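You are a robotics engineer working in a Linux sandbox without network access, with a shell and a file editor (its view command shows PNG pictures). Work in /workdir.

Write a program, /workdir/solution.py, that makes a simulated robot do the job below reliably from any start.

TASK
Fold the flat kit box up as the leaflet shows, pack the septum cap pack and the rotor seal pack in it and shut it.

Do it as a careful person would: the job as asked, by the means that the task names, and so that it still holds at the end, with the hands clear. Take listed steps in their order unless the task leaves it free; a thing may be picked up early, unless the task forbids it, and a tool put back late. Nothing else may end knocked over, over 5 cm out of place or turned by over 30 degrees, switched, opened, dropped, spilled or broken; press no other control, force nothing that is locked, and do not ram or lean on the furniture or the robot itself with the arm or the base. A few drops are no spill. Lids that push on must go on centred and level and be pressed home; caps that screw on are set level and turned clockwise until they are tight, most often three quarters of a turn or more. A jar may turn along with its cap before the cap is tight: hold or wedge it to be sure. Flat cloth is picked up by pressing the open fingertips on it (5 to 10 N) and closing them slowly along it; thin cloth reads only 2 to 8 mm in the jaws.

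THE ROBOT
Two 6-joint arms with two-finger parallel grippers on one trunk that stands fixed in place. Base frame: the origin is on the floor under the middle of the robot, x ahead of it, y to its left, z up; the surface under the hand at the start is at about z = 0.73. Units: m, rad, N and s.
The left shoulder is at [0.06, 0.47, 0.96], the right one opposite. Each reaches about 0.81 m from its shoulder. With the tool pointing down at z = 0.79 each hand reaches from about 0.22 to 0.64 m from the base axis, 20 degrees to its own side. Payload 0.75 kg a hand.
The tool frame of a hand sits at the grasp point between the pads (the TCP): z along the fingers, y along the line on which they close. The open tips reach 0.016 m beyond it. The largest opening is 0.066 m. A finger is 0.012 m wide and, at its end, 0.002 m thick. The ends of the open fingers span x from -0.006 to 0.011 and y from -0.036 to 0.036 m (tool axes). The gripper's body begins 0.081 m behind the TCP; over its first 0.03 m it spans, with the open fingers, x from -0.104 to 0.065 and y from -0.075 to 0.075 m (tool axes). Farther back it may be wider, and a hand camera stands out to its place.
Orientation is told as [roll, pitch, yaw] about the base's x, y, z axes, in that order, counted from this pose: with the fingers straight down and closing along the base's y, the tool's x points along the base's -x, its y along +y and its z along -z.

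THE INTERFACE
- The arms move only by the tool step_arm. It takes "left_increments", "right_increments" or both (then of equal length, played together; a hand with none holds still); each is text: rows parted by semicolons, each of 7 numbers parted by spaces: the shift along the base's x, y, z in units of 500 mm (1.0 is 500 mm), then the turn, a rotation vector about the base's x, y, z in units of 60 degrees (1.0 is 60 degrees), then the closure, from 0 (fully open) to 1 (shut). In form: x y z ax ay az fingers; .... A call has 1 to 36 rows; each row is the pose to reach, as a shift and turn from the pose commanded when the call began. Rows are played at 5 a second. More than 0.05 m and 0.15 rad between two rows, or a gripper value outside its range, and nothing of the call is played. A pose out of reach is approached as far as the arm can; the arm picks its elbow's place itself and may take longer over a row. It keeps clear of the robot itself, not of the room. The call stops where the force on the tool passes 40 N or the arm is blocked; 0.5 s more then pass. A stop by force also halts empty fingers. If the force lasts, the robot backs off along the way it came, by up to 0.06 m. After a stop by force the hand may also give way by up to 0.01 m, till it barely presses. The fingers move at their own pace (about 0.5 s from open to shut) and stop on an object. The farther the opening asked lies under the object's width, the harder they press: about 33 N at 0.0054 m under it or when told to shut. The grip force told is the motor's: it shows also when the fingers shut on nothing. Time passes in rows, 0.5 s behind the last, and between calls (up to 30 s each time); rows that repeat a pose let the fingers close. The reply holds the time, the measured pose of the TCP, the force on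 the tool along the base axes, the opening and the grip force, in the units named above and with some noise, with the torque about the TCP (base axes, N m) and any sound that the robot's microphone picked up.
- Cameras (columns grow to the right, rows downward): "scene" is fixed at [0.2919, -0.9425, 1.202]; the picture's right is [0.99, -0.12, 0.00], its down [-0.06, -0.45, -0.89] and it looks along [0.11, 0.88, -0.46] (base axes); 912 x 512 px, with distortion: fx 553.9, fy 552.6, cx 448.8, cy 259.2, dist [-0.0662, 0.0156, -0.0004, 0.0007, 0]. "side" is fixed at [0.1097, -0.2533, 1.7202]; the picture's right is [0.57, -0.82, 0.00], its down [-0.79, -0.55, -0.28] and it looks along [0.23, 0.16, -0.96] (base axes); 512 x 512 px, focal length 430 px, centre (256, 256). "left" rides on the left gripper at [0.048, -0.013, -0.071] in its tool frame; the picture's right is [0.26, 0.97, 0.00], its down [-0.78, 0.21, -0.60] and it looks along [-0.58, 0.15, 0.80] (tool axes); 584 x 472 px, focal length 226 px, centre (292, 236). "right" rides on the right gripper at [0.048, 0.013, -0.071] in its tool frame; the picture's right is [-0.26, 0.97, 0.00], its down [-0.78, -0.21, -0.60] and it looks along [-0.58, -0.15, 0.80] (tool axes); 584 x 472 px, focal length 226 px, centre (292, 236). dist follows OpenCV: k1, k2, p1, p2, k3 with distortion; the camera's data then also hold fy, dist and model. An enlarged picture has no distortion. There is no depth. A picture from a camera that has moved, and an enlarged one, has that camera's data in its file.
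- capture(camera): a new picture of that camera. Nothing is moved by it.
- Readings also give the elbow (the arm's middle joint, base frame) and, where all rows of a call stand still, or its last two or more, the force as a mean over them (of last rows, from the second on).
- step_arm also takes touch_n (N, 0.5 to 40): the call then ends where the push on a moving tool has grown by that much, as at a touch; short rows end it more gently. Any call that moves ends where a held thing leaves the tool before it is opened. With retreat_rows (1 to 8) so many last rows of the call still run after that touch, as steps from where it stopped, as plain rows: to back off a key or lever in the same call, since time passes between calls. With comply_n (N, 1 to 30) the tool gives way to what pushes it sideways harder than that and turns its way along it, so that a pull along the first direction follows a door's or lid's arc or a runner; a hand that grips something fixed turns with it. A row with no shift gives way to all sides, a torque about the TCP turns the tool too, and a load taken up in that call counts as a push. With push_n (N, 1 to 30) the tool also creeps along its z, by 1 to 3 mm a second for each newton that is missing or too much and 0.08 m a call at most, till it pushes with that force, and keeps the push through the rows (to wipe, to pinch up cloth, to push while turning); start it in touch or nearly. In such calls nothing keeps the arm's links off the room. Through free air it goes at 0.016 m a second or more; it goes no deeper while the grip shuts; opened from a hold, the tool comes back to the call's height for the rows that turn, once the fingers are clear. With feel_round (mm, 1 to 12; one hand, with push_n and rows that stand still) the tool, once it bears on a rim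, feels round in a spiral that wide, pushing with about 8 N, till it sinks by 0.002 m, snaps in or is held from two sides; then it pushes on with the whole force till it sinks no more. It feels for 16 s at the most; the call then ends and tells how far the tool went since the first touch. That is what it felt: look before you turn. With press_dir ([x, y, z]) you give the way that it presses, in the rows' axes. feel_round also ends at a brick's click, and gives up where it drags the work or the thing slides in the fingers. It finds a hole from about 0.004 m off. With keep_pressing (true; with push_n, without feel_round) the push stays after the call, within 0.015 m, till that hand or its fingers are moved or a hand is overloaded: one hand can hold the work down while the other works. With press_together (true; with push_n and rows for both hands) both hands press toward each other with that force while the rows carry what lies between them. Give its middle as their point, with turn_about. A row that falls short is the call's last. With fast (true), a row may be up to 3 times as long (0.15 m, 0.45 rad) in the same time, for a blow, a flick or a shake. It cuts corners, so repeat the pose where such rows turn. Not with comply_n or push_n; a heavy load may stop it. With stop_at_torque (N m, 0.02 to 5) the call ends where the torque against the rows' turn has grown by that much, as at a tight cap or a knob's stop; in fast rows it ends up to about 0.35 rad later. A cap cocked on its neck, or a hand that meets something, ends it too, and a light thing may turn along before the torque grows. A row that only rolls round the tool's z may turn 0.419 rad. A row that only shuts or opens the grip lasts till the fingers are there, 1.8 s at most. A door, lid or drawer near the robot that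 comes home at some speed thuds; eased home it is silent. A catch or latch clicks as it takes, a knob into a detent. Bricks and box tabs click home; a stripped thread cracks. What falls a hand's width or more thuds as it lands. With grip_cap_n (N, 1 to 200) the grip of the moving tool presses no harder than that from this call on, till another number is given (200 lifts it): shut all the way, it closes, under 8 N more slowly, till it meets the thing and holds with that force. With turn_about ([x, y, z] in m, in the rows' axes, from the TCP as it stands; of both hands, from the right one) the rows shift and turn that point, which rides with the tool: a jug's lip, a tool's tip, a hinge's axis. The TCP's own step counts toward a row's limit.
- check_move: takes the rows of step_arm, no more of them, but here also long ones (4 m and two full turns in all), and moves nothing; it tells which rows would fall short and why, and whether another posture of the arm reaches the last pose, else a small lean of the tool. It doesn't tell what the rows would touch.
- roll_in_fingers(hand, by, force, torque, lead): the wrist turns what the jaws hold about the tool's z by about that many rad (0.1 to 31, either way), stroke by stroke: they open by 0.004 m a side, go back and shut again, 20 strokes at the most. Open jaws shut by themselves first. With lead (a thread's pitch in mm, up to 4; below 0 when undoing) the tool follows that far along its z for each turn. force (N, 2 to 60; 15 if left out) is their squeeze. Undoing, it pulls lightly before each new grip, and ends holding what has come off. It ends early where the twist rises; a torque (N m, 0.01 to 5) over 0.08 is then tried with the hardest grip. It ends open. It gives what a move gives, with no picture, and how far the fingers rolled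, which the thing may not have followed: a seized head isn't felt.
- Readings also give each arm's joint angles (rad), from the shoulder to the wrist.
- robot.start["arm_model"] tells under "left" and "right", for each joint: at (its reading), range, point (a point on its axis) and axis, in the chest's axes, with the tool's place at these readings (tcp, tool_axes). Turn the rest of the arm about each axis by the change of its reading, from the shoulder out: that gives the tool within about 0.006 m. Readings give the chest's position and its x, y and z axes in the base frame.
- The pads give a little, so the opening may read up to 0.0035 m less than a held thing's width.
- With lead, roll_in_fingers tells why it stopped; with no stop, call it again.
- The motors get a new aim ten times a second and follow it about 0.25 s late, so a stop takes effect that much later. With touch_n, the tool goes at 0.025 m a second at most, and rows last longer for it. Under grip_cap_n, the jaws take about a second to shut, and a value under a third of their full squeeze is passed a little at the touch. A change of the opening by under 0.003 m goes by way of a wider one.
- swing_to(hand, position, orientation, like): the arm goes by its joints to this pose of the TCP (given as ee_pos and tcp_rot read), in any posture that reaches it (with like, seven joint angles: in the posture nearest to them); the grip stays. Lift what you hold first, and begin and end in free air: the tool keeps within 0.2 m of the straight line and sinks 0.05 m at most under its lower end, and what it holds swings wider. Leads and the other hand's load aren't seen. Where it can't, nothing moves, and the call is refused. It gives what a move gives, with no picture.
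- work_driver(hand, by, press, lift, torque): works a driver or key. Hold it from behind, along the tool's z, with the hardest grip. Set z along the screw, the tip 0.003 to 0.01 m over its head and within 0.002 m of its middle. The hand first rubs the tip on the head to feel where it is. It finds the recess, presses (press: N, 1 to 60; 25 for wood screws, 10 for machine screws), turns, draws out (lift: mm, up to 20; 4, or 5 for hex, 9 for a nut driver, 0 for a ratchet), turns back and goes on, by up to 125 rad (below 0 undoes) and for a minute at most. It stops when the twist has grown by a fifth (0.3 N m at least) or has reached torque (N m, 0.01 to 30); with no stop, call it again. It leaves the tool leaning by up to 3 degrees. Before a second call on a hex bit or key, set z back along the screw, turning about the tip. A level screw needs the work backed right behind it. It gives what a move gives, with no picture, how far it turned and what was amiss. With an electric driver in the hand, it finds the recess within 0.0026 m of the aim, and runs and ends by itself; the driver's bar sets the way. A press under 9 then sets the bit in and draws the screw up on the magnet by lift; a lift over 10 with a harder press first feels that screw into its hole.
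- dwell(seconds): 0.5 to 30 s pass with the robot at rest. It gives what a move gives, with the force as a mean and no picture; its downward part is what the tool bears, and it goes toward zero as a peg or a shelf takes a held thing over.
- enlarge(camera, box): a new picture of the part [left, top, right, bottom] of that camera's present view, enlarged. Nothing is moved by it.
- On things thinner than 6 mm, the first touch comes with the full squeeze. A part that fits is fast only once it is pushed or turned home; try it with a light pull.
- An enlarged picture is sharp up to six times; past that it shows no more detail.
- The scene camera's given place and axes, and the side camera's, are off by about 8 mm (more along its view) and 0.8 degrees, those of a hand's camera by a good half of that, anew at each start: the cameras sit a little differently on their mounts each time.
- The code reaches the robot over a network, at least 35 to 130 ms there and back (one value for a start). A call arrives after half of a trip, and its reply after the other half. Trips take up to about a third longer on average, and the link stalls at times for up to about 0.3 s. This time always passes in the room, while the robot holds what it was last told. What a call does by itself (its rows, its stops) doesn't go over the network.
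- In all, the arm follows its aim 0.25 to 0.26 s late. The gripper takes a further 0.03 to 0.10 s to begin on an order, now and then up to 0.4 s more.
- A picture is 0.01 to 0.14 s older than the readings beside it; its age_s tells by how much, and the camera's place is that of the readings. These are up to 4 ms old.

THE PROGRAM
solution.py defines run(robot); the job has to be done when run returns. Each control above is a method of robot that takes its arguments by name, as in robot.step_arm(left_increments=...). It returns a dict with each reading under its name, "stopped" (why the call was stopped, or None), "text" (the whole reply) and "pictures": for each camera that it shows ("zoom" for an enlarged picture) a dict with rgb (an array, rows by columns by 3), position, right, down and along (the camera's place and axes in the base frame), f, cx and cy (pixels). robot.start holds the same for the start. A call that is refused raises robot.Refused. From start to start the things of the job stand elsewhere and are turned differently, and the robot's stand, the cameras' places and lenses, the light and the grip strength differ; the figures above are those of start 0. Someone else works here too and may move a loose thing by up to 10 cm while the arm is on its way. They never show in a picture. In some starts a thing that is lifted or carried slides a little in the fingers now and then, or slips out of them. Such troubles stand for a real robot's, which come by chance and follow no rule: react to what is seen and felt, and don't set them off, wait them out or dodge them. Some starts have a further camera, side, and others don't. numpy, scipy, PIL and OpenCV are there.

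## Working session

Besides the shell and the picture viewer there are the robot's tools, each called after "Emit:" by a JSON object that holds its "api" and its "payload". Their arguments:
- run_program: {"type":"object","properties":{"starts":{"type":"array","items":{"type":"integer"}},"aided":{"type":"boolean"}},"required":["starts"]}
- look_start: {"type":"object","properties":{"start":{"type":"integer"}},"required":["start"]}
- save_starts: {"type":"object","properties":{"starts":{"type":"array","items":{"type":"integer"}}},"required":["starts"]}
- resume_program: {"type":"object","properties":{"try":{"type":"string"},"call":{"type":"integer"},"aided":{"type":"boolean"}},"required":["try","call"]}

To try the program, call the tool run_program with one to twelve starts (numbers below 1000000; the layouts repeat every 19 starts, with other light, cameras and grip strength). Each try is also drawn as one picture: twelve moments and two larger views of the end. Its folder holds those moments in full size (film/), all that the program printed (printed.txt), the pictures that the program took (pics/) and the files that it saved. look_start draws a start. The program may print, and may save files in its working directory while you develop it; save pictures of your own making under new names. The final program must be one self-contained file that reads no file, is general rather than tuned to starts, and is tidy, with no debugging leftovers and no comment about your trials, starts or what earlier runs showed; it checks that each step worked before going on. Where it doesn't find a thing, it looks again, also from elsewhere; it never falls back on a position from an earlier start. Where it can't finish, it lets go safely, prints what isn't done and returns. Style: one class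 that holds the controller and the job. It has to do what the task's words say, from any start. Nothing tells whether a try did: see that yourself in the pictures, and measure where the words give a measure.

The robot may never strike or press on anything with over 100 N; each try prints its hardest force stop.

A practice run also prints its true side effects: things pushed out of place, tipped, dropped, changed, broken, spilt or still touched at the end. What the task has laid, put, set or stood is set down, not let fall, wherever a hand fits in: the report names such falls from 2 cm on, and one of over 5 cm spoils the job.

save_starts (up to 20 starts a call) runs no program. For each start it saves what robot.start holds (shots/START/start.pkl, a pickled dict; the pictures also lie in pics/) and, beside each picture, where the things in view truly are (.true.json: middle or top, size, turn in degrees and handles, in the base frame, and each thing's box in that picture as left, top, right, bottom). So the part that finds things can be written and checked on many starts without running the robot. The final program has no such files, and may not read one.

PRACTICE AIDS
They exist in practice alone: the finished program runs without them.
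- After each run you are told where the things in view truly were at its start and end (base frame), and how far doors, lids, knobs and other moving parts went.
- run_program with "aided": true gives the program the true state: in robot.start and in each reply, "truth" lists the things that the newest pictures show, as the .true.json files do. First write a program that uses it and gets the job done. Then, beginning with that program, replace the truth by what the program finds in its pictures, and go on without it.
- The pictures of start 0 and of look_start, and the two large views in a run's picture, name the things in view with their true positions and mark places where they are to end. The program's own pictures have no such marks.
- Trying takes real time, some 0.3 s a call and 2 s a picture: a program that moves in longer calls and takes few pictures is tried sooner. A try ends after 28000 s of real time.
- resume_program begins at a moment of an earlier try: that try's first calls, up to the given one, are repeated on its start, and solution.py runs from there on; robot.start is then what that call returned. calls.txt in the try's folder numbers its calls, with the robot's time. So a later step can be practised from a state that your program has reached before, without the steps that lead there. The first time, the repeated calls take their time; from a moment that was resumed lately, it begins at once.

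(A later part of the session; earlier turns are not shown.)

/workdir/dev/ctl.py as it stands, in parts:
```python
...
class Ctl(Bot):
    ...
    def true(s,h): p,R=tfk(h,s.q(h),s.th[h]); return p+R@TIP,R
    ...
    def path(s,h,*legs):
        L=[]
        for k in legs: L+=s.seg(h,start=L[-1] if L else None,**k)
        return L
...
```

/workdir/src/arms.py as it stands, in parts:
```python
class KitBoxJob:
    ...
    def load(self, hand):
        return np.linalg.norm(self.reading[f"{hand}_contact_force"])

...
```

```bash
cd /workdir; sed -n 330,480p src/steps.py; cat dev/aid.py
```

```text
    def fold_on_lid(self, panel, attempt):
        """Lays a wing or the flap right over onto the lid, so that it springs back to upright."""
        self.focus = -200
        self.bring_box((388 if panel == "near wing" else 362, 42, 0))
        if self.fold[panel] < 5:
            self.stand_aside("left")
            return self.crease("right", panel, attempt)
        self.hold("left", -25 * PANELS[panel][2][0], -141, (34, 37, 40))
        self.turn_over("right", panel, self.fold[panel], 172,
                       *((-18, (0, 10)) if panel == "flap" else ()))

    def on_lid(self, back, lid, distance):
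        """y and z of the point on the lid's outer face at this distance from its hinge."""
        legs = ((47.8, back), (distance, back + lid), (CARD / 2, back + lid - 90))
        return [-71.7, CARD / 2] + sum(np.array([-cos(a), sin(a)]) * size for size, a in legs)

    def behind_lid(self, back, lid, distance, clear=0):
        """The way that lays the right fingertips on the lid's outer face, or clear of it."""
        way = self.pad("right", 0, 0, 0, gap=30, lean=np.interp(back + lid, (60, 120), (52, 42)))
        normal = yawed(self.box[2]) @ [0, -sin(back + lid), -cos(back + lid)]
        p = placed(self.box, [-30, *self.on_lid(back, lid, distance)])
        return dict(way, p=p + normal * (clear + 6 * abs(normal @ way["R"][:, 0])), speed=70)

    def brace(self, lean):
        """Presses the left fingertips on the front wall so that the box can't tip forward."""
        self.hold("left", 34, 62, (lean,), z=51, force=14, gap=30)

    def tip_lid_up(self, attempt):
        """Creases the lid's hinge by swinging the lid up on its near wing."""
        def at(angle, gap):
            y, z = self.on_lid(0, angle, 92) + 24 * np.array([sin(angle), cos(angle)])
            return self.pad("right", -76, y, z, gap=gap, lean=35 - angle)

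        start, top = max(self.fold["lid"], 0), 68 + 2 * attempt
        self.travel("right", at(start, 36))
        self.move("right", at(start, 36), dict(gap=0, rows=3))
        self.move("right", *[at(angle, 0) for angle in np.linspace(start, top, 14)], dict(rows=1))
        self.move("right", *[at(angle, 0) for angle in np.linspace(top, 30, 7)],
                  dict(gap=36, rows=2), dict(p=at(30, 0)["p"] + 60 * UP))

    def sweep_lid(self, ending):
        """Comes in behind the lid and pushes close to its hinge, so that the back wall stands
        before the wings come down on the ears."""
        back, lid = self.fold["back wall"], self.fold["lid"]
        lift, start = max(0, 68 - back - lid), np.interp(back + lid, (42, 66), (120, 18))
        lifted, bent = (back + 0.15 * lift, lid + 0.85 * lift), max(lid + 10, 40)
        keys = between([(back, lid, start), (*lifted, start), (*lifted, 16),
                        (max(back + 8, 35), bent, 20), (93, bent, 38)] + ending, 6)
        near = self.behind_lid(*keys[0], clear=14)
        far = dict(near, p=near["p"] - 45 * yawed(self.box[2])[:, 1])
        self.travel("right", far, self.on_lid(back, lid, 133)[1] + 40)
        self.move("right", near, *[self.behind_lid(*key) for key in keys], dict(rows=1))

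    def raise_back(self, attempt):
        self.focus = -200
        self.bring_box((384, 42, 0), 25)
        self.brace(42)
        if self.fold["back wall"] + self.fold["lid"] < 17:
            return self.tip_lid_up(attempt)
        self.sweep_lid([])
        self.move("right", *[self.behind_lid(*key, 38) for key in between([(90, 40), (42, 30)], 7)])
        self.move("right", dict(p=self.aim["right"]["p"] - 90 * yawed(self.box[2])[:, 1]))

    def pack(self, name):
        self.focus = 0
        x, y, _ = placed(self.box, [PACK_PLACE[name], 0, 0])
        self.carry(name, [np.array([x, y, self.box[2] + yaw]) for yaw in (-90, 90)], CARD, 62)

    def shut(self, attempt):
        """Sweeps the lid over until its flap is in, frees the front wall and presses it home."""
        self.focus = 0
        self.brace(21)                              # the fingers' fronts guide the flap in
        bias = self.bias["right"]
        self.sweep_lid([(91, 64, 52), (89, 82, 64)])
        self.insist("right")
        self.holding.pop("left")
        away = self.aim["left"]["p"] + yawed(self.box[2]) @ [0, 30, 18]
        self.move("left", dict(force=np.zeros(6)), dict(p=away, speed=60), dict(p=away + 50 * UP))
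        self.bias["right"] = bias
        self.move("right", dict(self.behind_lid(90, 90, 68), speed=15), dict(force=[0, 0, -6]))
        self.hold("left", 0, 48, z=52, force=14, gap=50)
        self.move("right", dict(force=np.zeros(6), rows=2), self.behind_lid(90, 90, 20, clear=70))
        self.move("left", dict(force=np.zeros(6), rows=3),
                  dict(p=self.aim["left"]["p"] + 20 * UP, speed=25))
        self.stand_aside("left")

    # ------------------------------------------------------------------ the job

    def packed(self, name):
        x, y, yaw = self.packs[name]
        x, y, _ = yawed(-self.box[2]) @ [x - self.box[0], y - self.box[1], 0]
        return abs(x - PACK_PLACE[name]) < 14 and abs(y) < 20

    def steps(self):
        """What has to be done, in order: its name, its check and one try at it."""
        fold = self.fold
        for name in PACKS:
            yield (f"move the {name} out of the way",
                   lambda: self.out_of_the_way(name, self.packs[name]),
                   lambda attempt: self.put_aside(name))
        for panel in ("far side", "near side"):
            yield f"fold the {panel} up", lambda: fold[panel] > 88, partial(self.fold_side, panel)
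        for panel in ("far back ear", "near back ear", "far front ear", "near front ear"):
            yield f"fold the {panel} in", lambda: fold[panel] > 84, partial(self.fold_ear, panel)
        yield ("roll the front wall over and lock it",
               lambda: fold["front wall"] > 82 and fold["wall top"] + fold["inner wall"] > 168,
               self.fold_front)
        for panel in ("far wing", "flap", "near wing"):
            yield f"fold the {panel} up", lambda: fold[panel] > 84, partial(self.fold_on_lid, panel)
        yield "raise the back wall", lambda: fold["back wall"] > 24, self.raise_back
        for name in PACKS:
            yield f"pack the {name}", lambda: self.packed(name), lambda attempt: self.pack(name)
        yield "shut the lid", lambda: fold["back wall"] + fold["lid"] > 174, self.shut

    def recover(self):
        """Opens the jaws, lifts both hands and has the robot put them at known poses."""
        for hand in HANDS:
            self.settle(hand, self.width(hand))
            self.bias[hand] = np.zeros(6)
            self.holding.pop(hand, None)
            gap = min(OPEN, self.width(hand) + 15)
            for rise in (0, 0.08, 0.08):
                self.reading = self.robot.step_arm(grip_cap_n=200, **{
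                    f"{hand}_increments": ";".join(f"0 0 {rise * part} 0 0 0 {1 - gap / OPEN}"
                                                   for part in (0.5, 1, 1))})
            self.swing(hand, dict(p=np.array([330, SIDE[hand] * 300, 200.0]), R=TOOL_DOWN, gap=gap))

    def swing(self, hand, way):
        p, R = forward(hand, self.solve(hand, way))
        self.reading = self.robot.swing_to(
            hand=hand, position=list((p - R @ TIP + TABLE) / 1000),
            orientation=list(Rotation.from_matrix(R @ TOOL_DOWN).as_euler("xyz")))
        self.sent[hand], self.aim[hand] = (p - R @ TIP, R), dict(way, force=np.zeros(6))

    def work_at(self, done, action, tries=8):
        for attempt in range(tries):
            if done():
                break
            try:
                action(attempt)
            except RuntimeError:
                self.recover()
            self.look()
        return done()
# development harness: the job class with truth in place of vision, plus logs and recorded pictures
import numpy as np,pickle,cv2,traceback,os,sys
sys.path.insert(0,'/workdir/dev')
np.set_printoptions(precision=1,suppress=True,linewidth=200)
SRC=os.environ.get('SRC') or ('src' if os.path.isdir('src') else '/workdir/src')
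def load(parts=('head','arms','steps')):
    g={}; exec(compile('\n'.join(open(f'{SRC}/{p}.py').read() for p in parts),'core','exec'),g); return g
globals().update({k:v for k,v in load().items() if k[:2]!='__'})
import box as OB, lib as OL
TN={n:n.replace('far','left').replace('near','right').replace('wing','lid wing').replace('flap','lid flap') for n in PANELS if n!='floor'}
OLD={n:k for n,t in TN.items() for k,v in OB.TRUE.items() if v==t}
PIV=dict(front=(0,71.6),top=(0,119.8),inner=(0,126.3),back=(0,-71.7),lid=(0,-119.5),side=(81.5,0),bear=(106.2,-68.2),fear=(106.2,68.2),wing=(76.8,-186.4),flap=(0,-252.4))
SHORT={n:''.join(w[0] for w in n.split()) for n in PANELS}; SHORT.update({'flap':'flap','lid':'lid','front wall':'front','back wall':'back','wall top':'top','inner wall':'in'})
def truth_pose(N):
    A={OLD[n]:N[t]['now'] for n,t in TN.items() if t in N}; F=OB.frames(A); a=[]; b=[]
    for k,v in OB.TRUE.items():
        ch=[]; p=OB.PAN[k][0]
        while p!='base': ch.append(p); p=OB.PAN[p][0]
        if v in N and all(c in A for c in ch):
            p=PIV[k.strip('+-')]; a.append(complex(*(F[k]@[p[0]*(-1 if k[-1]=='-' else 1),p[1],1.5,1])[:2])); b.append(complex(*N[v]['pivot'][:2])*1000)
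    t=N['flat kit box']; a=np.array(a+[0]); b=np.array(b+[complex(*t['centre'][:2])*1000])
    r=np.sum((b-b.mean())*np.conj(a-a.mean()))+1e4*np.exp(1j*np.radians(t['yaw']-180)); r/=abs(r); o=b.mean()-r*a.mean()
    return np.array([o.real,o.imag,np.degrees(np.angle(r))])
class Spy:
    def __init__(s,rb,job): s._rb=rb; s._job=job; s.start=rb.start; s.Refused=rb.Refused
    def __getattr__(s,k):
        f=getattr(s._rb,k)
        def g(**kw): r=f(**kw); s._job.heard(k,kw,r); return r
        return g
class Aided(KitBoxJob):
    local=False; record=True; variant={}
    def __init__(s,robot,logf=None):
        s.T={}; s.n=0; s.shown={}; s.logf=logf or open('log.txt','a'); s.tracef=open('trace.txt','w'); s.looks=[]; s.raw=robot; s.tag=''; s.t=0; s.fresh={}
        s.local=type(robot).__name__=='Sim' and not robot.cams; s.note(robot.start)
        super().__init__(Spy(robot,s))
    def log(s,*a): print(*a,file=s.logf,flush=True); print('#',*a,file=s.tracef,flush=True)
    def note(s,r):
        for t in r.get('truth') or []: s.T[t['name'].replace('flat kit box ','')]=s.fresh[t['name'].replace('flat kit box ','')]=t
    def angles(s): return {n:s.T[t]['now'] for n,t in TN.items() if t in s.T}
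    def changed(s,key):
        P=s.shown.setdefault(key,{}); C={k:v for k,v in s.angles().items() if abs(v-P.get(k,0))>1.5}; P.update(C); return ' '.join(f'{SHORT[k]}={v:.0f}' for k,v in C.items())
    def heard(s,k,kw,r):
        s.n+=1; s.note(r); s.t=r.get('time_s',s.t)
        tx=' | '.join(l for l in r.get('text','').split('\n') if l and not l.startswith(('time_s','left_','right_','chest','left joints','right joints','stops so far')))
        if tx and k not in('capture','enlarge') and 'limit at' not in tx: s.log('   TEXT',s.n,tx[:130])
    def play(s,paths,**o):
        who=[f.name for f in traceback.extract_stack() if f.filename=='core' and f.name not in('move','play','work_at','<lambda>')][-2:]
        try: return super().play(paths,**o)
        finally:
            R=yawed(s.box[2]); t=s.T.get('flat kit box'); L=f"{s.n} {'/'.join(who)}"
            for h in paths: L+=f" {h[0]} at{(R.T@(s.aim[h]['p']-[*s.box[:2],0])).round().astype(int)} e{(R.T@s.miss(h)).round().astype(int)} dR{np.degrees(R.T@rotation_vector(s.tip(h)[1]@s.aim[h]['R'].T)).round(1)} F{np.linalg.norm(s.reading[h+'_contact_force']):.0f} w{s.width(h):.1f}/{s.aim[h]['gap']:.1f} g{s.grip(h):.0f}"
            if t: L+=f" box{(R.T@(np.array(t['centre'])*1000-[*s.box[:2],732])).round().astype(int)}"+(f" tilt{t['tilt']}" if t['tilt'] else '')
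            print(L.replace('[ ','[').replace('  ',' '),s.changed('trace'),file=s.tracef,flush=True)
            if s.local and who and s.raw.want(who): s.raw.snap(f'{s.n} {who[-1]}',(placed(s.box,s.raw.centre)+TABLE)/1000,**s.raw.view)
    def zoom(s,cam,pic,P):
        u=OL.proj(pic,(P+TABLE)/1000); d=((P+TABLE)/1000-pic['position'])@pic['along']; u=u[d>.04]; H,W=pic['rgb'].shape[:2]
        a=np.clip(u.min(0),0,[W-20,H-20]); b=np.clip(u.max(0),a+20,[W,H]); return s.robot.enlarge(camera=cam,box=[*map(float,a),*map(float,b)])['pictures']['zoom']
    def keep(s,pics,tag):
        for p in pics.values(): p['rgb']=cv2.imencode('.jpg',p['rgb'],[cv2.IMWRITE_JPEG_QUALITY,96,cv2.IMWRITE_JPEG_SAMPLING_FACTOR,cv2.IMWRITE_JPEG_SAMPLING_FACTOR_444])[1]
        s.looks.append(dict(tag=tag,n=s.n,pics=pics,reading={k:v for k,v in s.reading.items() if k not in('pictures','truth')},errors=dict(s.errors),box=s.box.copy(),fold=dict(s.fold),packs=dict(s.packs),T=dict(s.fresh),holding=dict(s.holding)))
        os.makedirs('looks',exist_ok=True); pickle.dump(s.looks[-1],open(f'looks/{s.n:04d}.pkl','wb'))
    def truth(s):
        s.box=truth_pose(s.fresh if 'flat kit box' in s.fresh else s.T); s.fold.update(s.angles())
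        for n in PACKS:
            if n in s.T: s.packs[n]=np.array([*np.array(s.T[n]['centre'][:2])*1000,s.T[n]['yaw']])
    def position(s):
        ways={}
        for h in HANDS:
            if h in s.holding: continue
            y=max(s.focus,60) if h=='left' else min(s.focus,-20) if s.fold['back wall']<8 else -200
            if len(s.holding): y=max(y,90) if h=='left' else min(y,-40)
            ways[h]=s.route(h,s.hover(h,y),90)
        if ways: s.play(ways)
    def look(s):
        s.position(); pics={}; s.fresh={}
        if s.local: s.robot.capture(camera='scene')
        else:
            if 'side' in s.raw.start.get('pictures',{}): s.robot.capture(camera='side')
            if s.record:
                for h in HANDS: pics[h]=dict(s.robot.capture(camera=h)['pictures'][h])
                pics['scene']=dict(s.zoom('scene',s.raw.start['pictures']['scene'],placed(s.box,[(x,y,z) for x in(-150,170) for y in(-310,230) for z in(0,60)]+[(0,-150,190)])))
            else: s.robot.capture(camera='scene')
        s.truth(); s.log(f'{s.n} t={s.t:.0f} {s.tag}:',s.changed('look'),s.box.round())
        if pics: s.keep(pics,s.tag)
    def survey(s):
        s.truth()
        for h in HANDS: s.swing(h,dict(p=np.array([330,SIDE[h]*300,220.]),R=TOOL_DOWN,gap=s.aim[h]['gap']))
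        if not s.local: s.calibrate()
        s.tag='survey'; s.look()
    def calibrate(s):
        import ctl as OC
        pose=np.r_[s.box[:2]/1000,np.radians(s.box[2])]; SC=np.r_[[1]*6,[1000]*3,[1]*3,[1000]*3,1,1]
        for h in('right','left'):
            sg=SIDE[h]; y0=-70 if h=='right' else 110; obs=[]; th=np.zeros(17)
            for x,y,z,tl,az,ro in [(0,0,150,10,50,0),(-30,0,110,15,0,60),(40,20,90,25,60,120),(20,-50,80,25,130,70),(-40,-10,70,20,90,-20),(60,-20,70,30,80,-60),(-60,0,60,10,20,30),(30,0,60,30,20,80)]:
                w=dict(p=placed(s.box,[x,y0-sg*y,z]),R=OC.aim(tl,-sg*az,-sg*ro),gap=OPEN); d=(SHOULDER[h]-w['p'])*[1,1,0]; d*=10/np.linalg.norm(d)
                for i in range(30):
                    if s.reaches(h,w) and w['p'][0]>255: break
                    w['p']=w['p']+(d if np.hypot(*(w['p']-SHOULDER[h])[:2])>480 else [8,0,4])
                else: continue
                try: s.move(h,*s.route(h,w,55))
                except RuntimeError: s.recover(); continue
                s.fresh={}; pic=s.robot.capture(camera=h)['pictures'][h]; p,R=s.tcp(h); d=dict(h=h,q=s.joints(h),p=(p+TABLE)/1000,R=R,c=pic['position'])
                x0=OC.campred(d,th); x,A,I=OB.fitcam(OB.moved(pic,x0),pose,*((.004,.02) if len(obs)>3 else (.012,.07)))
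                d['x']=np.r_[x0[:3]+x[:3],OL.vr(OL.rv(x[3:])@OL.rv(x0[3:]))]; d['L']=np.linalg.cholesky(np.linalg.inv(np.linalg.inv(A)+np.diag([.0005**2]*3+[.002**2]*3))).T
                obs.append(d); qd=s.solve(h,s.aim[h])
                th=least_squares(lambda th:np.concatenate([d['L']@(OC.campred(d,th)-d['x']) for d in obs]+[th/OC.SIGC]),th,x_scale=OC.SIGC,loss='soft_l1',f_scale=2).x
                s.errors[h]=th*SC; s.aim[h]['p'],s.aim[h]['R']=forward(h,qd,s.errors[h]); s.keep({h:dict(pic)},'calib')
            s.move(h,*s.route(h,dict(p=np.array([330,sg*300,220.]),R=TOOL_DOWN,gap=OPEN),90)); s.log(h,len(obs),(th*1000).round().astype(int))
    def recover(s):
        sys.exc_info()[0] and s.log("   FAIL",traceback.format_exc().strip().split('\n')[-1][14:].replace('the force on the tool passed its limit at','').replace('stopped in ','')[:28],'/'.join([f.name for f in traceback.extract_tb(sys.exc_info()[2]) if f.name not in('move','play')][1:])); super().recover()
    def job(s,first='',last=None,tries=8,go_on=False):
        s.survey(); on=not first
        for name,done,act in s.steps():
            on=on or first in name
            if on:
                s.tag=name.replace('fold the ','').replace('roll the front wall over and lock it','front').replace(' out of the way','')
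                if not s.work_at(done,act,tries if 'shut' not in name else 2):
                    s.log('NOT DONE',name)
                    if not go_on: return
            if last and last in name: return
        s.log('ALL DONE')
```

```bash
cd /workdir; cat dev/sim.py; cat dev/loc.py dev/t5.py dev/t2.py
```

```text
# rough local physics model with the robot's interface (no pictures)
import sys,os,runpy,mujoco; sys.path.insert(0,'/workdir/dev')
from ctl import *
from scipy.spatial import ConvexHull
S=lambda v:' '.join(f'{x:.6g}' for x in np.ravel(v))
FING=[(x,y,0) for x in(-3.5,8.5) for y in(0,1.5)]+[(x,y,62) for x in(-22,27) for y in(0,24)]+[(x,y,72) for x in(-25,30) for y in(0,24)]+[(x,y,90) for x in(-12,16) for y in(0,22)]
HAND={'rail':((-25,25),(-70,70),(88,125)),'cam':((32,65),(-28,28),(85,110)),'d405':((-108,-58),(-23,23),(113,160)),'neck':((-60,30),(-30,30),(125,216))}
LEN={'front':163,'top':157,'inner':157,'back':162,'lid':154,'flap':143,'side':136,'fear':43,'bear':43,'wing':119}
KH=.03/np.radians(15)/136
def build(pose,ang0={},packs=None,mu=.35):
    A='';W=''
    def panel(n):
        nonlocal A
        par,p,d,poly=PAN[n]; P=np.array(poly,float)
        if n=='inner': P=P[np.abs(P[:,1]-176)>.1]
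        V=np.array([(*q,z) for q in P for z in(0,3)])/1000
        A+=f'<mesh name="{n}" vertex="{S(V)}"/>'; s=f'<geom name="{n}" type="mesh" mesh="{n}" density="170" friction="{mu}"/>'
        if par: k=KH*LEN[n.strip("+-")]; s=f'<joint name="{n}" pos="{S([p[0]/1000,p[1]/1000,.0015])}" axis="{d[1]} {-d[0]} 0" stiffness="{k}" damping="{k*.03}" armature="2e-5" range="-1 3.1"/>'+s
        else: s='<freejoint name="box"/>'+s
        for c in PAN:
            if PAN[c][0]==n: s+=panel(c)
        return f'<body name="{n}"'+(f' pos="{pose[0]} {pose[1]} .73" euler="0 0 {pose[2]}"' if not par else '')+f'>{s}</body>'
    W+=panel('base'); E='';U=''
    for i,(sz,p) in enumerate(zip(((.045,.024,.012),(.039,.021,.011)),packs or((.56,.2,0),(.56,.12,0)))):
        W+=f'<body name="pack{i}" pos="{p[0]} {p[1]} {.73+sz[2]}" euler="0 0 {p[2]}"><freejoint/><geom name="pack{i}" type="box" size="{S(sz)}" mass=".04" friction=".5"/></body>'
    for sy in(1,-1): A+=f'<mesh name="f{sy}" vertex="{S([(x/1e3,sy*y/1e3,.016-h/1e3) for x,y,h in FING])}"/>'
    for h in SH:
        g=SG[h]; J=lambda i,ax:f'<joint name="{h}{i}" axis="{ax}" frictionloss="{BAND[i]*KJ[i]*1.1}" damping="{KJ[i]*.06}" armature="{KJ[i]*.0008}" solreffriction=".004 1" solimpfriction=".9995 .9999 .001"/>'
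        I=lambda m:f'<inertial pos="0 0 .05" mass="{m}" diaginertia=".002 .002 .002"/>'
        H=''.join(f'<geom name="{h}_{n}" type="box" pos="{S([np.mean(x)/1e3,np.mean(y)/1e3,.016-np.mean(z)/1e3])}" size="{S([np.ptp(v)/2e3 for v in(x,y,z)])}" mass=".02"/>' for n,(x,y,z) in HAND.items())
        for sy in(1,-1): H+=f'<body name="{h}f{sy}" gravcomp="1"><joint name="{h}f{sy}" type="slide" axis="0 {sy} 0" range="0 .0335" damping="60" armature=".3"/><geom name="{h}_f{sy}" type="mesh" mesh="f{sy}" mass=".03" friction="1"/></body>'
        b=lambda p:f'<body gravcomp="1" pos="{S(p)}">'
        W+=b(SH[h])+J(0,f'0 0 {g}')+J(1,'0 1 0')+I(.8)+b([.06,0,.3])+J(2,'0 1 0')+I(.5)+f'<geom name="{h}_fore" type="capsule" size=".028" fromto="0 0 0 0 0 .29" contype="2" conaffinity="2"/>'+b([0,0,LF])+J(3,f'0 0 {g}')+J(4,'0 1 0')+J(5,f'0 0 {g}')+I(.3)+f'<body name="{h}" gravcomp="1" pos="0 0 {LW}">{H}</body></body></body></body>'
        E+=f'<joint joint1="{h}f1" joint2="{h}f-1" solref=".004 1"/>'
        U+=''.join(f'<position joint="{h}{i}" kp="{KJ[i]}"/>' for i in range(6))+f'<position joint="{h}f1" kp="12000" forcerange="-50 50"/>'
    X=''.join(f'<exclude body1="{h}f1" body2="{h}f-1"/>' for h in SH)
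    return mujoco.MjModel.from_xml_string(f'''<mujoco><compiler angle="radian"/><option timestep=".001" cone="elliptic" impratio="10" integrator="implicitfast"/><default><geom solref=".004 1" solimp=".97 .99 .001"/></default><asset>{A}</asset>
<worldbody><geom name="table" type="box" pos=".6 0 .68" size=".4 1 .05" friction="{mu}"/><geom name="platform" type="box" pos="0 0 .79" size=".18 .7 .04"/>{W}</worldbody><contact>{X}</contact><equality>{E}</equality><actuator>{U}</actuator></mujoco>''')
class Sim:
    class Refused(Exception): pass
    def __init__(s,pose=(.36,-.02,0),rest={},packs=None,mu=float(os.environ.get('MU',.7)),err=None,cams=None):
        s.cams=cams
        s.m=build(pose,packs=packs,mu=mu); s.d=mujoco.MjData(s.m); m,d=s.m,s.d; s.N=[n for n in PAN if n!='base']; s.ia=np.array([m.joint(n).qposadr[0] for n in s.N])
        s.rest=np.radians([rest.get(n,0.) for n in s.N]); d.qpos[s.ia]=s.rest; s.ja={h:m.joint(h+'0').qposadr[0] for h in SH}; s.cmd={}; s.frames=[]; s.calls=0; s.latch=False
        s.err={h:np.zeros(6) for h in SH}; s.aim=np.zeros(14); s.touch={}; s.cap_n={}
        for i,h in enumerate(SH):
            p=np.array([.33,-.3*SG[h],.95]); q=ik(h,p,R0); d.qpos[s.ja[h]:s.ja[h]+6]=q; s.aim[i*7:i*7+6]=q; s.cmd[h]=fk(h,q); d.ctrl[i*7:i*7+6]=q
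        s.f=s.aim.copy(); mujoco.mj_forward(m,d); s.start=s.out()
        if cams: s.start['pictures']={c:s.picture(c) for c in cams}
    def run(s,T,goal=None):
        m,d=s.m,s.d; n=round(T/.01); a0=s.aim.copy(); goal=a0 if goal is None else goal
        for k in range(n):
            s.aim=a0+(goal-a0)*(k+1)/n; s.aim[[6,13]]=goal[[6,13]]; s.f+=(s.aim-s.f)*.08; c=s.f.copy()
            for i,h in enumerate(SH): c[i*7:i*7+6]+=sag(c[i*7:i*7+6])+s.err[h]
            d.ctrl[:]=c; a=d.qpos[s.ia]; s.rest+=.02*(np.maximum(0,.6*(a-.21)-s.rest)+.5*np.minimum(0,a+.38-s.rest)); m.qpos_spring[s.ia]=s.rest
            if not hasattr(s,'k0'): s.ji=[m.joint(n).id for n in s.N]; s.k0=m.jnt_stiffness[s.ji]*[1.6 if n=='top' else 1.3 for n in s.N]
            m.jnt_stiffness[s.ji]=s.k0*np.minimum(1,15.2/(np.degrees(s.rest).clip(0)/1.5+12))
            i=[s.N.index(n) for n in('front','top','inner')]
            if not s.latch and np.abs(np.degrees(a[i])-90).max()<float(os.environ.get('LATCH',12)) and abs(np.degrees(a[i]).sum()-270)<6 and abs(np.degrees(a[i[0]])-90)<6: s.latch=True; s.noise='heard: click'
            j=[s.N.index(n) for n in('back','lid')]
            if np.degrees(a[j]).sum()>177 and np.degrees(a[j[0]])>85 and not hasattr(s,'shut'): s.shut=1; s.noise='heard: click'
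            if hasattr(s,'shut'): m.qpos_spring[s.ia[j]]=np.pi/2; m.jnt_stiffness[[m.joint(n).id for n in('back','lid')]]=1
            if s.latch:
                m.qpos_spring[s.ia[i]]=np.pi/2
                for n_ in('front','top','inner'): m.jnt_stiffness[m.joint(n_).id]=5; m.dof_damping[m.joint(n_).dofadr[0]]=.1
            mujoco.mj_step(m,d,10)
            if k%5==0:
                f=np.zeros(6)
                for j in range(d.ncon):
                    g=sorted(m.geom(int(x)).name for x in d.contact.geom[j]); hs=[x for x in g if '_' in x]
                    if hs and(len(hs)==2 or any(x[-2:] not in('f1','-1') for x in hs) or 'platform' in g): mujoco.mj_contactForce(m,d,j,f); key=(s.calls+1,*g); s.touch[key]=max(s.touch.get(key,0),f[0])
    def force(s,h):
        F=np.zeros(3); f=np.zeros(6); m,d=s.m,s.d
        for j in range(d.ncon):
            for sg,g in zip((-1,1),d.contact.geom[j]):
                if m.geom(int(g)).name.startswith(h+'_'): mujoco.mj_contactForce(m,d,j,f); F+=sg*d.contact.frame[j].reshape(3,3).T@f[:3]
        return F
    def out(s,**k):
        m,d=s.m,s.d; r=dict(time_s=d.time,stopped=None,text=s.__dict__.pop('noise',''),**k)
        for i,h in enumerate(SH):
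            q=d.qpos[s.ja[h]:s.ja[h]+6]-s.err[h]; p,R=fk(h,q); r.update({h+'_ee_pos':list(p),h+'_tcp_rot':list(R2rpy(R)),h+'_joint angles':list(np.insert(q,2,0)),h+'_contact_force':list(s.force(h)),h+'_gripper_width':2*d.qpos[s.ja[h]+6],h+'_grip_force':abs(d.actuator_force[i*7+6])/2})
        R=d.body('base').xmat.reshape(3,3); o=d.body('base').xpos
        T=[dict(name='flat kit box',centre=list(o+R[:,2]*.0015),yaw=np.degrees(np.arctan2(R[1,0],R[0,0]))+180,tilt=round(np.degrees(np.arccos(min(1,R[2,2])))))]
        for n,a in zip(s.N,d.qpos[s.ia]): T.append(dict(name='flat kit box '+TRUE[n],now=np.degrees(a),pivot=list(d.body(n).xpos+d.body(n).xmat.reshape(3,3)@[PIV[n.strip('+-')][0]/1000*(-1 if n[-1]=='-' else 1),PIV[n.strip('+-')][1]/1000,.0015])))
        for i,n in enumerate(('septum cap pack','rotor seal pack')): Q=d.body(f'pack{i}').xmat; T.append(dict(name=n,centre=list(d.body(f'pack{i}').xpos),yaw=np.degrees(np.arctan2(Q[3],Q[0]))))
        r['truth']=T; return r
    def step_arm(s,**k):
        A={h:np.array([[float(x) for x in r.split()] for r in k[h+'_increments'].split(';')]) for h in SH if h+'_increments' in k}; c0=dict(s.cmd)
        for i,h in enumerate(SH):
            if h in A and 'grip_cap_n' in k: s.m.actuator_forcerange[i*7+6]=np.array([-2,2])*min(25,k['grip_cap_n'])
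        for j in range(len(next(iter(A.values())))):
            goal=s.aim.copy()
            for i,h in enumerate(SH):
                if h in A:
                    a=A[h][j]; s.cmd[h]=(c0[h][0]+a[:3]*.5,rv(a[3:6]*np.pi/3)@c0[h][1]); q=ik(h,*s.cmd[h]); assert q is not None and margin(h,*s.cmd[h])>0,('unreachable',h,q)
                    goal[i*7:i*7+6]=q; goal[i*7+6]=.033*(1-a[6])-(.002 if a[6]>.99 else 0)
            s.run(.2,goal)
        s.run(.5); s.calls+=1; return s.out()
    def dwell(s,seconds): s.run(min(seconds,2)); s.calls+=1; return s.out()
    def capture(s,camera): s.calls+=1; return s.out(pictures={camera:s.picture(camera) if s.cams else None})
    def enlarge(s,camera,box): s.calls+=1; return s.out(pictures={'zoom':s.picture(camera,box)})
    def picture(s,cam,box=None):
        m,d=s.m,s.d; P=dict(s.cams[cam]); H,W=P['rgb'].shape[:2]; T=P
        if cam in SH:
            g=-SG[cam]; ax=np.array([[g*.26,.97,0],[-.78,g*.21,-.6],[-.58,g*.15,.8]]); U,_,V=np.linalg.svd(ax); ax=U@V; q=d.qpos[s.ja[cam]:s.ja[cam]+6]; T=dict(P)
            for D,qq in((P,q-s.err[cam]),(T,q)):
                p,R=fk(cam,qq); D['position']=p+R@[.048,-g*.013,-.071]; D['right'],D['down'],D['along']=ax@R.T
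        P.pop('dist',None); P.pop('fy',None)
        if box is not None:
            k=min(6,W/(box[2]-box[0]),H/(box[3]-box[1])); P['f']*=k; P['cx']=(P['cx']-box[0])*k; P['cy']=(P['cy']-box[1])*k; W,H=int((box[2]-box[0])*k),int((box[3]-box[1])*k)
        x,y=np.meshgrid((np.arange(W)+.5-P['cx'])/P['f'],(np.arange(H)+.5-P['cy'])/P['f']); V=x[...,None]*T['right']+y[...,None]*T['down']+T['along']; V/=np.linalg.norm(V,axis=2)[...,None]
        g=np.zeros(W*H,np.int32); D=np.zeros(W*H); Nn=np.zeros(W*H*3); grp=np.array([1,1,1,1,1,0],np.uint8); own=m.geom(cam+'_cam').id if cam in SH else None
        if own: m.geom_group[own]=5
        mujoco.mj_multiRay(m,d,np.array(T['position']),V.ravel(),grp,1,-1,g,D,Nn,W*H,10); Nn=Nn.reshape(-1,3)
        if own: m.geom_group[own]=0
        names=[m.geom(i).name for i in range(m.ngeom)]
        col=np.array([(35,35,38) if '_' in n or n=='platform' else (75,125,90) if n=='table' else (50,90,190) if n=='pack0' else (190,45,40) if n=='pack1' else (215,180,130) for n in names]+[(170,170,175)],float); im=col[g]
        for i,n in enumerate(names):
            if n in PAN: im[(g==i)&(Nn@d.body(n).xmat.reshape(3,3)[:,2]<.5)]=(170,125,80)
        im=im*(.65+.35*np.clip(Nn@unit([.3,-.3,.9]),0,1))[:,None]
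        P['rgb']=cv2.GaussianBlur(im.reshape(H,W,3),(0,0),.7).astype(np.uint8); return P
    def render(s,c,az=-60,el=35,dist=.6,half=.17,W=380,H=300):
        m,d=s.m,s.d; e=np.array([cosd(el)*cosd(az),cosd(el)*sind(az),sind(el)]); r=unit(np.cross([0,0,1],e)); u=np.cross(e,r); o=np.asarray(c,float)+e*dist
        x,y=np.meshgrid(np.linspace(-1,1,W)*half,np.linspace(1,-1,H)*half*H/W); V=x[...,None]*r+y[...,None]*u-e*dist; V/=np.linalg.norm(V,axis=2)[...,None]
        g=np.zeros(W*H,np.int32); D=np.zeros(W*H); Nn=np.zeros(W*H*3); grp=np.array([1,1,1,0,0,0],np.uint8); m.geom_group[m.geom('platform').id]=4
        mujoco.mj_multiRay(m,d,o,V.ravel(),grp,1,-1,g,D,Nn,W*H,10)
        col=np.array([(110,110,190) if n.startswith('left') else (190,120,110) if n.startswith('right') else (90,140,90) if n=='table' else (220,220,220) if 'pack' in n else (90,200,250) if 'ear' in n else (140,200,215) if 'wing' in n or n in('flap','top') else (120,180,230) for n in(m.geom(i).name for i in range(m.ngeom))]+[(255,255,255)],float)
        im=(col[g]*(.55+.45*np.abs(Nn.reshape(-1,3)@unit([.3,-.5,.8])))[:,None]).reshape(H,W,3); g=g.reshape(H,W); im[(g!=np.roll(g,1,0))|(g!=np.roll(g,1,1))]*=.5
        return im.astype(np.uint8)
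    def snap(s,tag,c,**k):
        im=s.render(c,**k); cv2.putText(im,str(tag),(4,14),0,.5,(0,0,0),1); s.frames.append(im)
    def finish(s,cols=4):
        for k,v in s.touch.items():
            if v>0: print('TOUCH',k,round(v,1))
        F=s.frames
        if F: F=F+[F[0]*0]*(-len(F)%cols); cv2.imwrite('/workdir/tmp/a.png',np.vstack([np.hstack(F[i:i+cols]) for i in range(0,len(F),cols)]))
def local(**k):
    os.makedirs('/workdir/tmp/dry',exist_ok=True); os.chdir('/workdir/tmp/dry'); r=Sim(**k); b=Ctl(r); b.logf=sys.stdout; return r,b
def localjob(view={},c=(0,0,30),**k):
    from job import Job
    os.makedirs('/workdir/tmp/dry',exist_ok=True); os.chdir('/workdir/tmp/dry'); r=Sim(**k); b=Job(r); b.logf=sys.stdout; b.see(); b.snap=lambda tag:r.snap(tag,b.B.p(*c),**view); return r,b
from aid import *
import sim
def local(pose,rest={},packs=None,want=lambda w:False,centre=(0,0,40),shot=None,cls=None,**view):
    os.makedirs('/workdir/tmp/dry',exist_ok=True); os.chdir('/workdir/tmp/dry')
    r=sim.Sim(pose=(pose[0]/1000,pose[1]/1000,np.radians(pose[2])),rest={OLD[k]:v for k,v in rest.items()},packs=packs,cams=None if shot is None else pickle.load(open(f'/workdir/shots/{shot}/start.pkl','rb'))['pictures']); r.want=want; r.view=view; r.centre=centre
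    def swing_to(hand,position,orientation):
        i=list(sim.SH).index(hand); R=sim.rpy2R(orientation); g=r.aim.copy(); g[i*7:i*7+6]=sim.ik(hand,np.array(position),R); r.cmd[hand]=(np.array(position),R); r.run(1.5,g); r.run(.5); r.calls+=1; return r.out()
    r.swing_to=swing_to
    return r,(cls or Aided)(r,sys.stdout)
from loc import *
a=float(sys.argv[1]); e=float(sys.argv[2])
F={'far side':a,'near side':a,'far front ear':e,'near front ear':e,'far back ear':e,'near back ear':e,'wall top':3,'inner wall':33 if e>60 else 0}
r,s=local((339,-29,-1),F,packs=((.47,.18,1.57),(.58,.18,0)),want=lambda w:w[-1] in("raise_front","roll_front","follow","press_top","flatten_ear"),centre=(0,60,40),az=0,el=10,half=.11)
try: s.job('roll','roll',tries=3) if e>60 else s.job('far back ear','near front ear',tries=2)
finally: r.finish(4)
from loc import *
F={'far side':89,'near side':89,'front wall':90,'wall top':90,'inner wall':90,'far front ear':90,'near front ear':90,'far back ear':80,'near back ear':80,'far wing':95,'near wing':93,'flap':95}
r,s=local((380,40,0),F,packs=((.49,.18,-1.5),(.57,.17,-1.5)),want=lambda w:w[-1] in('tip_lid_up','sweep_lid','raise_back','shut'),centre=(0,-100,90),az=0,el=10,half=.28)
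try: s.job('raise',tries=3)
finally: r.finish(5)
```

```bash
cd /workdir; grep -n "roll_front\|follow" runs/058_start7/trace.txt | cut -c1-220 | head -60; python - <<'E'
import json
t=json.load(open('shots/0/pics/000_scene.true.json')) if __import__('os').path.exists('shots/0/pics/000_scene.true.json') else None
import glob
print(glob.glob('shots/0/*')+glob.glob('shots/0/pics/*'))
for x in (t if isinstance(t,list) else t.get('things',t)):
    s=json.dumps(x)
    if 'box' in x.get('name',''): print(s[:420])
E
```

```text
296:493 roll_front/travel l at[48 132 48] e[3 -2 -1] dR[0.2 0. 0.3] F10 w62.1/62.0 g0 box[0 0 -1] 
297:494 roll_front/follow l at[48 67 22] e[-1 -4 6] dR[-0.3 -0.2 0.1] F11 w22.6/22.1 g2 box[0 0 -1] front=88 top=63 in=87 ns=87 nfe=89
299:495 roll_front/follow l at[47 66 27] e[0 0 0] dR[0. 0. 0.] F13 w11.9/11.9 g4 box[0 0 -1] front=90 in=111
300:496 fold_front/roll_front l at[48 68 12] e[1 -2 14] dR[-0.8 -0.3 -0.5] F19 w8.2/0.0 g28 box[1 -1 -1] in=116
301:497 fold_front/roll_front l at[48 68 12] e[1 -5 15] dR[-1.1 -0.7 -0.2] F17 w13.7/11.0 g5 box[1 -2 -1] top=56 in=113
302:498 fold_front/roll_front l at[48 67 12] e[1 -3 14] dR[-0.8 -0.6 -0.4] F17 w8.1/0.0 g24 box[1 -3 0] top=58 in=121
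303:499 fold_front/roll_front l at[48 70 12] e[0 -4 13] dR[-1.2 -0.8 -0.5] F21 w8.2/0.0 g25 box[1 -3 0] 
304:500 fold_front/roll_front l at[48 68 20] e[3 1 11] dR[-0.5 -0.4 -0.3] F3 w13.7/10.0 g2 box[2 3 2] tilt2 top=52 in=116 back=2
306:502 roll_front/hold r at[-62 67 55] e[2 1 -1] dR[0.1 -0.8 -0. ] F17 w13.5/14.0 g0 box[4 -2 1] tilt1 top=70 in=108 back=-1
307:503 fold_front/roll_front l at[48 68 20] e[4 -2 14] dR[-0.9 -0.7 -0.3] F8 w8.2/4.0 g23 box[4 -2 0] in=110
308:504 fold_front/roll_front l at[48 68 20] e[4 -2 15] dR[-1.1 -0.7 -0.3] F7 w11.9/10.0 g10 box[4 -1 0] top=76 in=95
309:505 fold_front/roll_front l at[48 71 20] e[5 -5 15] dR[-1.5 -1.2 -0.2] F20 w11.8/10.0 g11 box[5 0 0] 
310:506 fold_front/roll_front l at[48 71 20] e[4 -4 15] dR[-1.5 -1.1 -0.2] F15 w10.9/4.0 g30 box[5 0 -1] in=96
311:507 fold_front/roll_front l at[48 65 20] e[5 1 15] dR[-0.5 -0.4 -0. ] F23 w11.4/10.0 g8 box[5 -1 -1] 
312:508 fold_front/roll_front l at[48 65 20] e[5 1 15] dR[-0.5 -0.4 -0.1] F15 w10.2/4.0 g30 box[5 -1 -1] top=73 in=100
313:509 fold_front/roll_front r at[ -1 -155 116] e[-4 -3 0] dR[-0.7 1.4 0.2] F14 w66.1/66.0 g0 box[6 -3 -1] top=67 in=113
314:510 fold_front/roll_front l at[48 68 90] e[2 -2 10] dR[-0.8 -0.6 -0.4] F7 w30.0/30.0 g0 box[5 -9 3] tilt2 front=57 top=42 in=72 back=2
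319:518 roll_front/travel l at[48 113 47] e[2 -3 10] dR[-1.2 -0.3 0.3] F9 w61.9/62.0 g0 box[1 1 -1] 
320:519 roll_front/follow l at[48 67 22] e[1 -4 7] dR[-0.7 -1.1 -0.6] F9 w23.9/22.1 g4 box[0 1 -1] front=86 top=47 in=100 ns=91
322:520 roll_front/follow l at[51 67 15] e[0 0 0] dR[0. 0. 0.] F21 w14.9/14.9 g1 box[1 1 -1] front=90 top=64 in=110
323:521 fold_front/roll_front l at[48 68 12] e[1 1 7] dR[-0. -0.7 0.2] F15 w8.3/0.0 g19 box[0 2 1] tilt2 in=115 ns=89
324:522 fold_front/roll_front l at[48 68 12] e[1 1 7] dR[-0. -0.8 -0.2] F12 w11.8/11.0 g2 box[0 2 1] tilt1 in=113
325:523 fold_front/roll_front l at[48 66 12] e[2 2 8] dR[-0.1 -0.9 -0.5] F18 w8.1/0.0 g24 box[0 1 1] tilt1 in=115
326:524 fold_front/roll_front l at[48 70 12] e[1 2 6] dR[0. -0.6 -0.6] F22 w8.1/0.0 g25 box[-1 4 0] tilt1 top=65
327:525 fold_front/roll_front l at[48 68 20] e[2 3 6] dR[0.3 -0.5 -0.5] F9 w9.1/10.0 g7 box[0 5 3] tilt3 top=62 in=117 back=3
329:527 roll_front/hold r at[-62 67 55] e[ 2 -7 -14] dR[-1.9 0.5 -1.5] F5 w14.0/14.0 g0 box[3 1 2] tilt2 top=60 in=109
330:528 fold_front/roll_front l at[48 68 20] e[4 -2 13] dR[-0.4 -1. -0.8] F14 w8.3/4.0 g22 box[1 -1 2] tilt2 top=75 in=105
331:529 fold_front/roll_front l at[48 68 20] e[4 -2 13] dR[-0.4 -1.1 -0.7] F12 w10.0/10.0 g2 box[-1 -1 0] tilt1 top=63 in=114
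332:530 fold_front/roll_front l at[48 71 20] e[3 -4 13] dR[-0.9 -1.5 -1.1] F15 w13.3/10.0 g2 box[-2 2 0] top=58 in=109
333:531 fold_front/roll_front l at[48 71 20] e[3 -3 13] dR[-0.8 -1.4 -0.9] F11 w8.0/4.0 g22 box[-2 1 0] top=60 in=119
334:532 fold_front/roll_front l at[48 65 20] e[4 1 12] dR[-0.3 -1. -0.7] F18 w9.3/10.0 g4 box[-3 0 -1] in=117
335:533 fold_front/roll_front l at[48 65 20] e[4 1 12] dR[-0.1 -1. -0.7] F16 w8.3/4.0 g18 box[-3 0 -1] 
336:534 fold_front/roll_front r at[ 0 -155 116] e[-5 -1 1] dR[-0.1 1.2 0.5] F13 w65.6/66.0 g0 box[-3 -1 -1] 
337:535 fold_front/roll_front l at[48 68 90] e[3 0 8] dR[-0.2 -0.7 -0.8] F10 w29.7/30.0 g0 box[3 0 0] front=52 top=42 in=72 fbe=90
['shots/0/start.pkl', 'shots/0/pics', 'shots/0/pics/000_scene.png', 'shots/0/pics/000_left.json', 'shots/0/pics/000_left.png', 'shots/0/pics/000_side.true.json', 'shots/0/pics/000_scene.json', 'shots/0/pics/000_scene.true.json', 'shots/0/pics/000_right.true.json', 'shots/0/pics/000_right.png', 'shots/0/pics/000_left.true.json', 'shots/0/pics/000_side.json', 'shots/0/pics/000_right.json', 'shots/0/pics/000_side.png']
{"name": "flat kit box", "centre": [0.369, -0.204, 0.731], "size": [0.163, 0.143, 0.003], "yaw": 166.0, "tilt": 0, "foot_top_z": [0.73, 0.733], "box": [377, 288, 494, 343]}
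{"name": "flat kit box inside", "top": [0.368, -0.206, 0.733], "size": [0.136, 0.106], "yaw": 166.0}
{"name": "flat kit box back wall", "centre": [0.345, -0.297, 0.731], "moves": "turns", "axis": [-0.97, 0.24, 0.0], "pivot": [0.351, -0.274, 0.731], "now": -0.0, "shut_open": [90.0, 0.0], "box": [370, 336, 488, 364]}
{"name": "flat kit box inner wall", "centre": [0.405, -0.059, 0.731], "handles": [[0.409, -0.044, 0.731]], "moves": "turns", "axis": [0.97, -0.24, 0.0], "pivot": [0.4, -0.082, 0.731], "now": 0.0, "shut_open": [90.0, 0.0], "box": [405, 261, 493, 277]}
{"name": "flat kit box left back ear", "centre": [0.448, -0.322, 0.731], "handles": [[0.433, -0.34, 0.731]], "moves": "turns", "axis": [-0.97, 0.24, 0.0], "pivot": [0.455, -0.296, 0.731], "now": 0.0, "shut_open": [90.0, 0.0], "box": [487, 342, 519, 368]}
{"name": "flat kit box right front ear", "centre": [0.29, -0.084, 0.731], "handles": [[0.3, -0.063, 0.731]], "moves": "turns", "axis": [0.97, -0.24, 0.0], "pivot": [0.282, -0.112, 0.731], "now": -0.0, "shut_open": [90.0, 0.0], "box": [371, 271, 402, 288]}
{"name": "flat kit box wall top", "centre": [0.399, -0.085, 0.731], "moves": "turns", "axis": [0.97, -0.24, 0.0], "pivot": [0.398, -0.088, 0.731], "now": -0.0, "shut_open": [90.0, 0.0], "box": [405, 273, 493, 279]}
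{"name": "flat kit box lid", "centre": [0.323, -0.385, 0.731], "moves": "turns", "axis": [-0.97, 0.24, 0.0], "pivot": [0.339, -0.32, 0.731], "now": -0.0, "shut_open": [90.0, 0.0], "box": [344, 355, 482, 433]}
{"name": "flat kit box left side", "centre": [0.471, -0.23, 0.731], "moves": "turns", "axis": [-0.24, -0.97, 0.0], "pivot": [0.448, -0.224, 0.731], "now": -0.0, "shut_open": [90.0, 0.0], "box": [488, 294, 521, 344]}
{"name": "flat kit box left lid wing", "centre": [0.415, -0.411, 0.731], "handles": [[0.425, -0.425, 0.731]], "moves": "turns", "axis": [-0.24, -0.97, 0.0], "pivot": [0.398, -0.404, 0.731], "now": 0.0, "shut_open": [90.0, 0.0], "box": [475, 365, 510, 429]}
{"name": "flat kit box front wall", "centre": [0.392, -0.112, 0.731], "moves": "turns", "axis": [0.97, -0.24, 0.0], "pivot": [0.386, -0.135, 0.731], "now": -0.0, "shut_open": [90.0, 0.0], "box": [397, 274, 495, 293]}
{"name": "flat kit box right back ear", "centre": [0.243, -0.271, 0.731], "handles": [[0.242, -0.292, 0.731]], "moves": "turns", "axis": [-0.97, 0.24, 0.0], "pivot": [0.249, -0.245, 0.731], "now": 0.0, "shut_open": [90.0, 0.0], "box": [341, 332, 376, 358]}
{"name": "flat kit box right lid wing", "centre": [0.23, -0.365, 0.731], "handles": [[0.214, -0.372, 0.731]], "moves": "turns", "axis": [0.24, 0.97, 0.0], "pivot": [0.249, -0.366, 0.731], "now": 0.0, "shut_open": [90.0, 0.0], "box": [319, 357, 372, 418]}
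{"name": "flat kit box right side", "centre": [0.266, -0.179, 0.731], "moves": "turns", "axis": [0.24, 0.97, 0.0], "pivot": [0.29, -0.185, 0.731], "now": -0.0, "shut_open": [90.0, 0.0], "box": [347, 287, 397, 336]}
```

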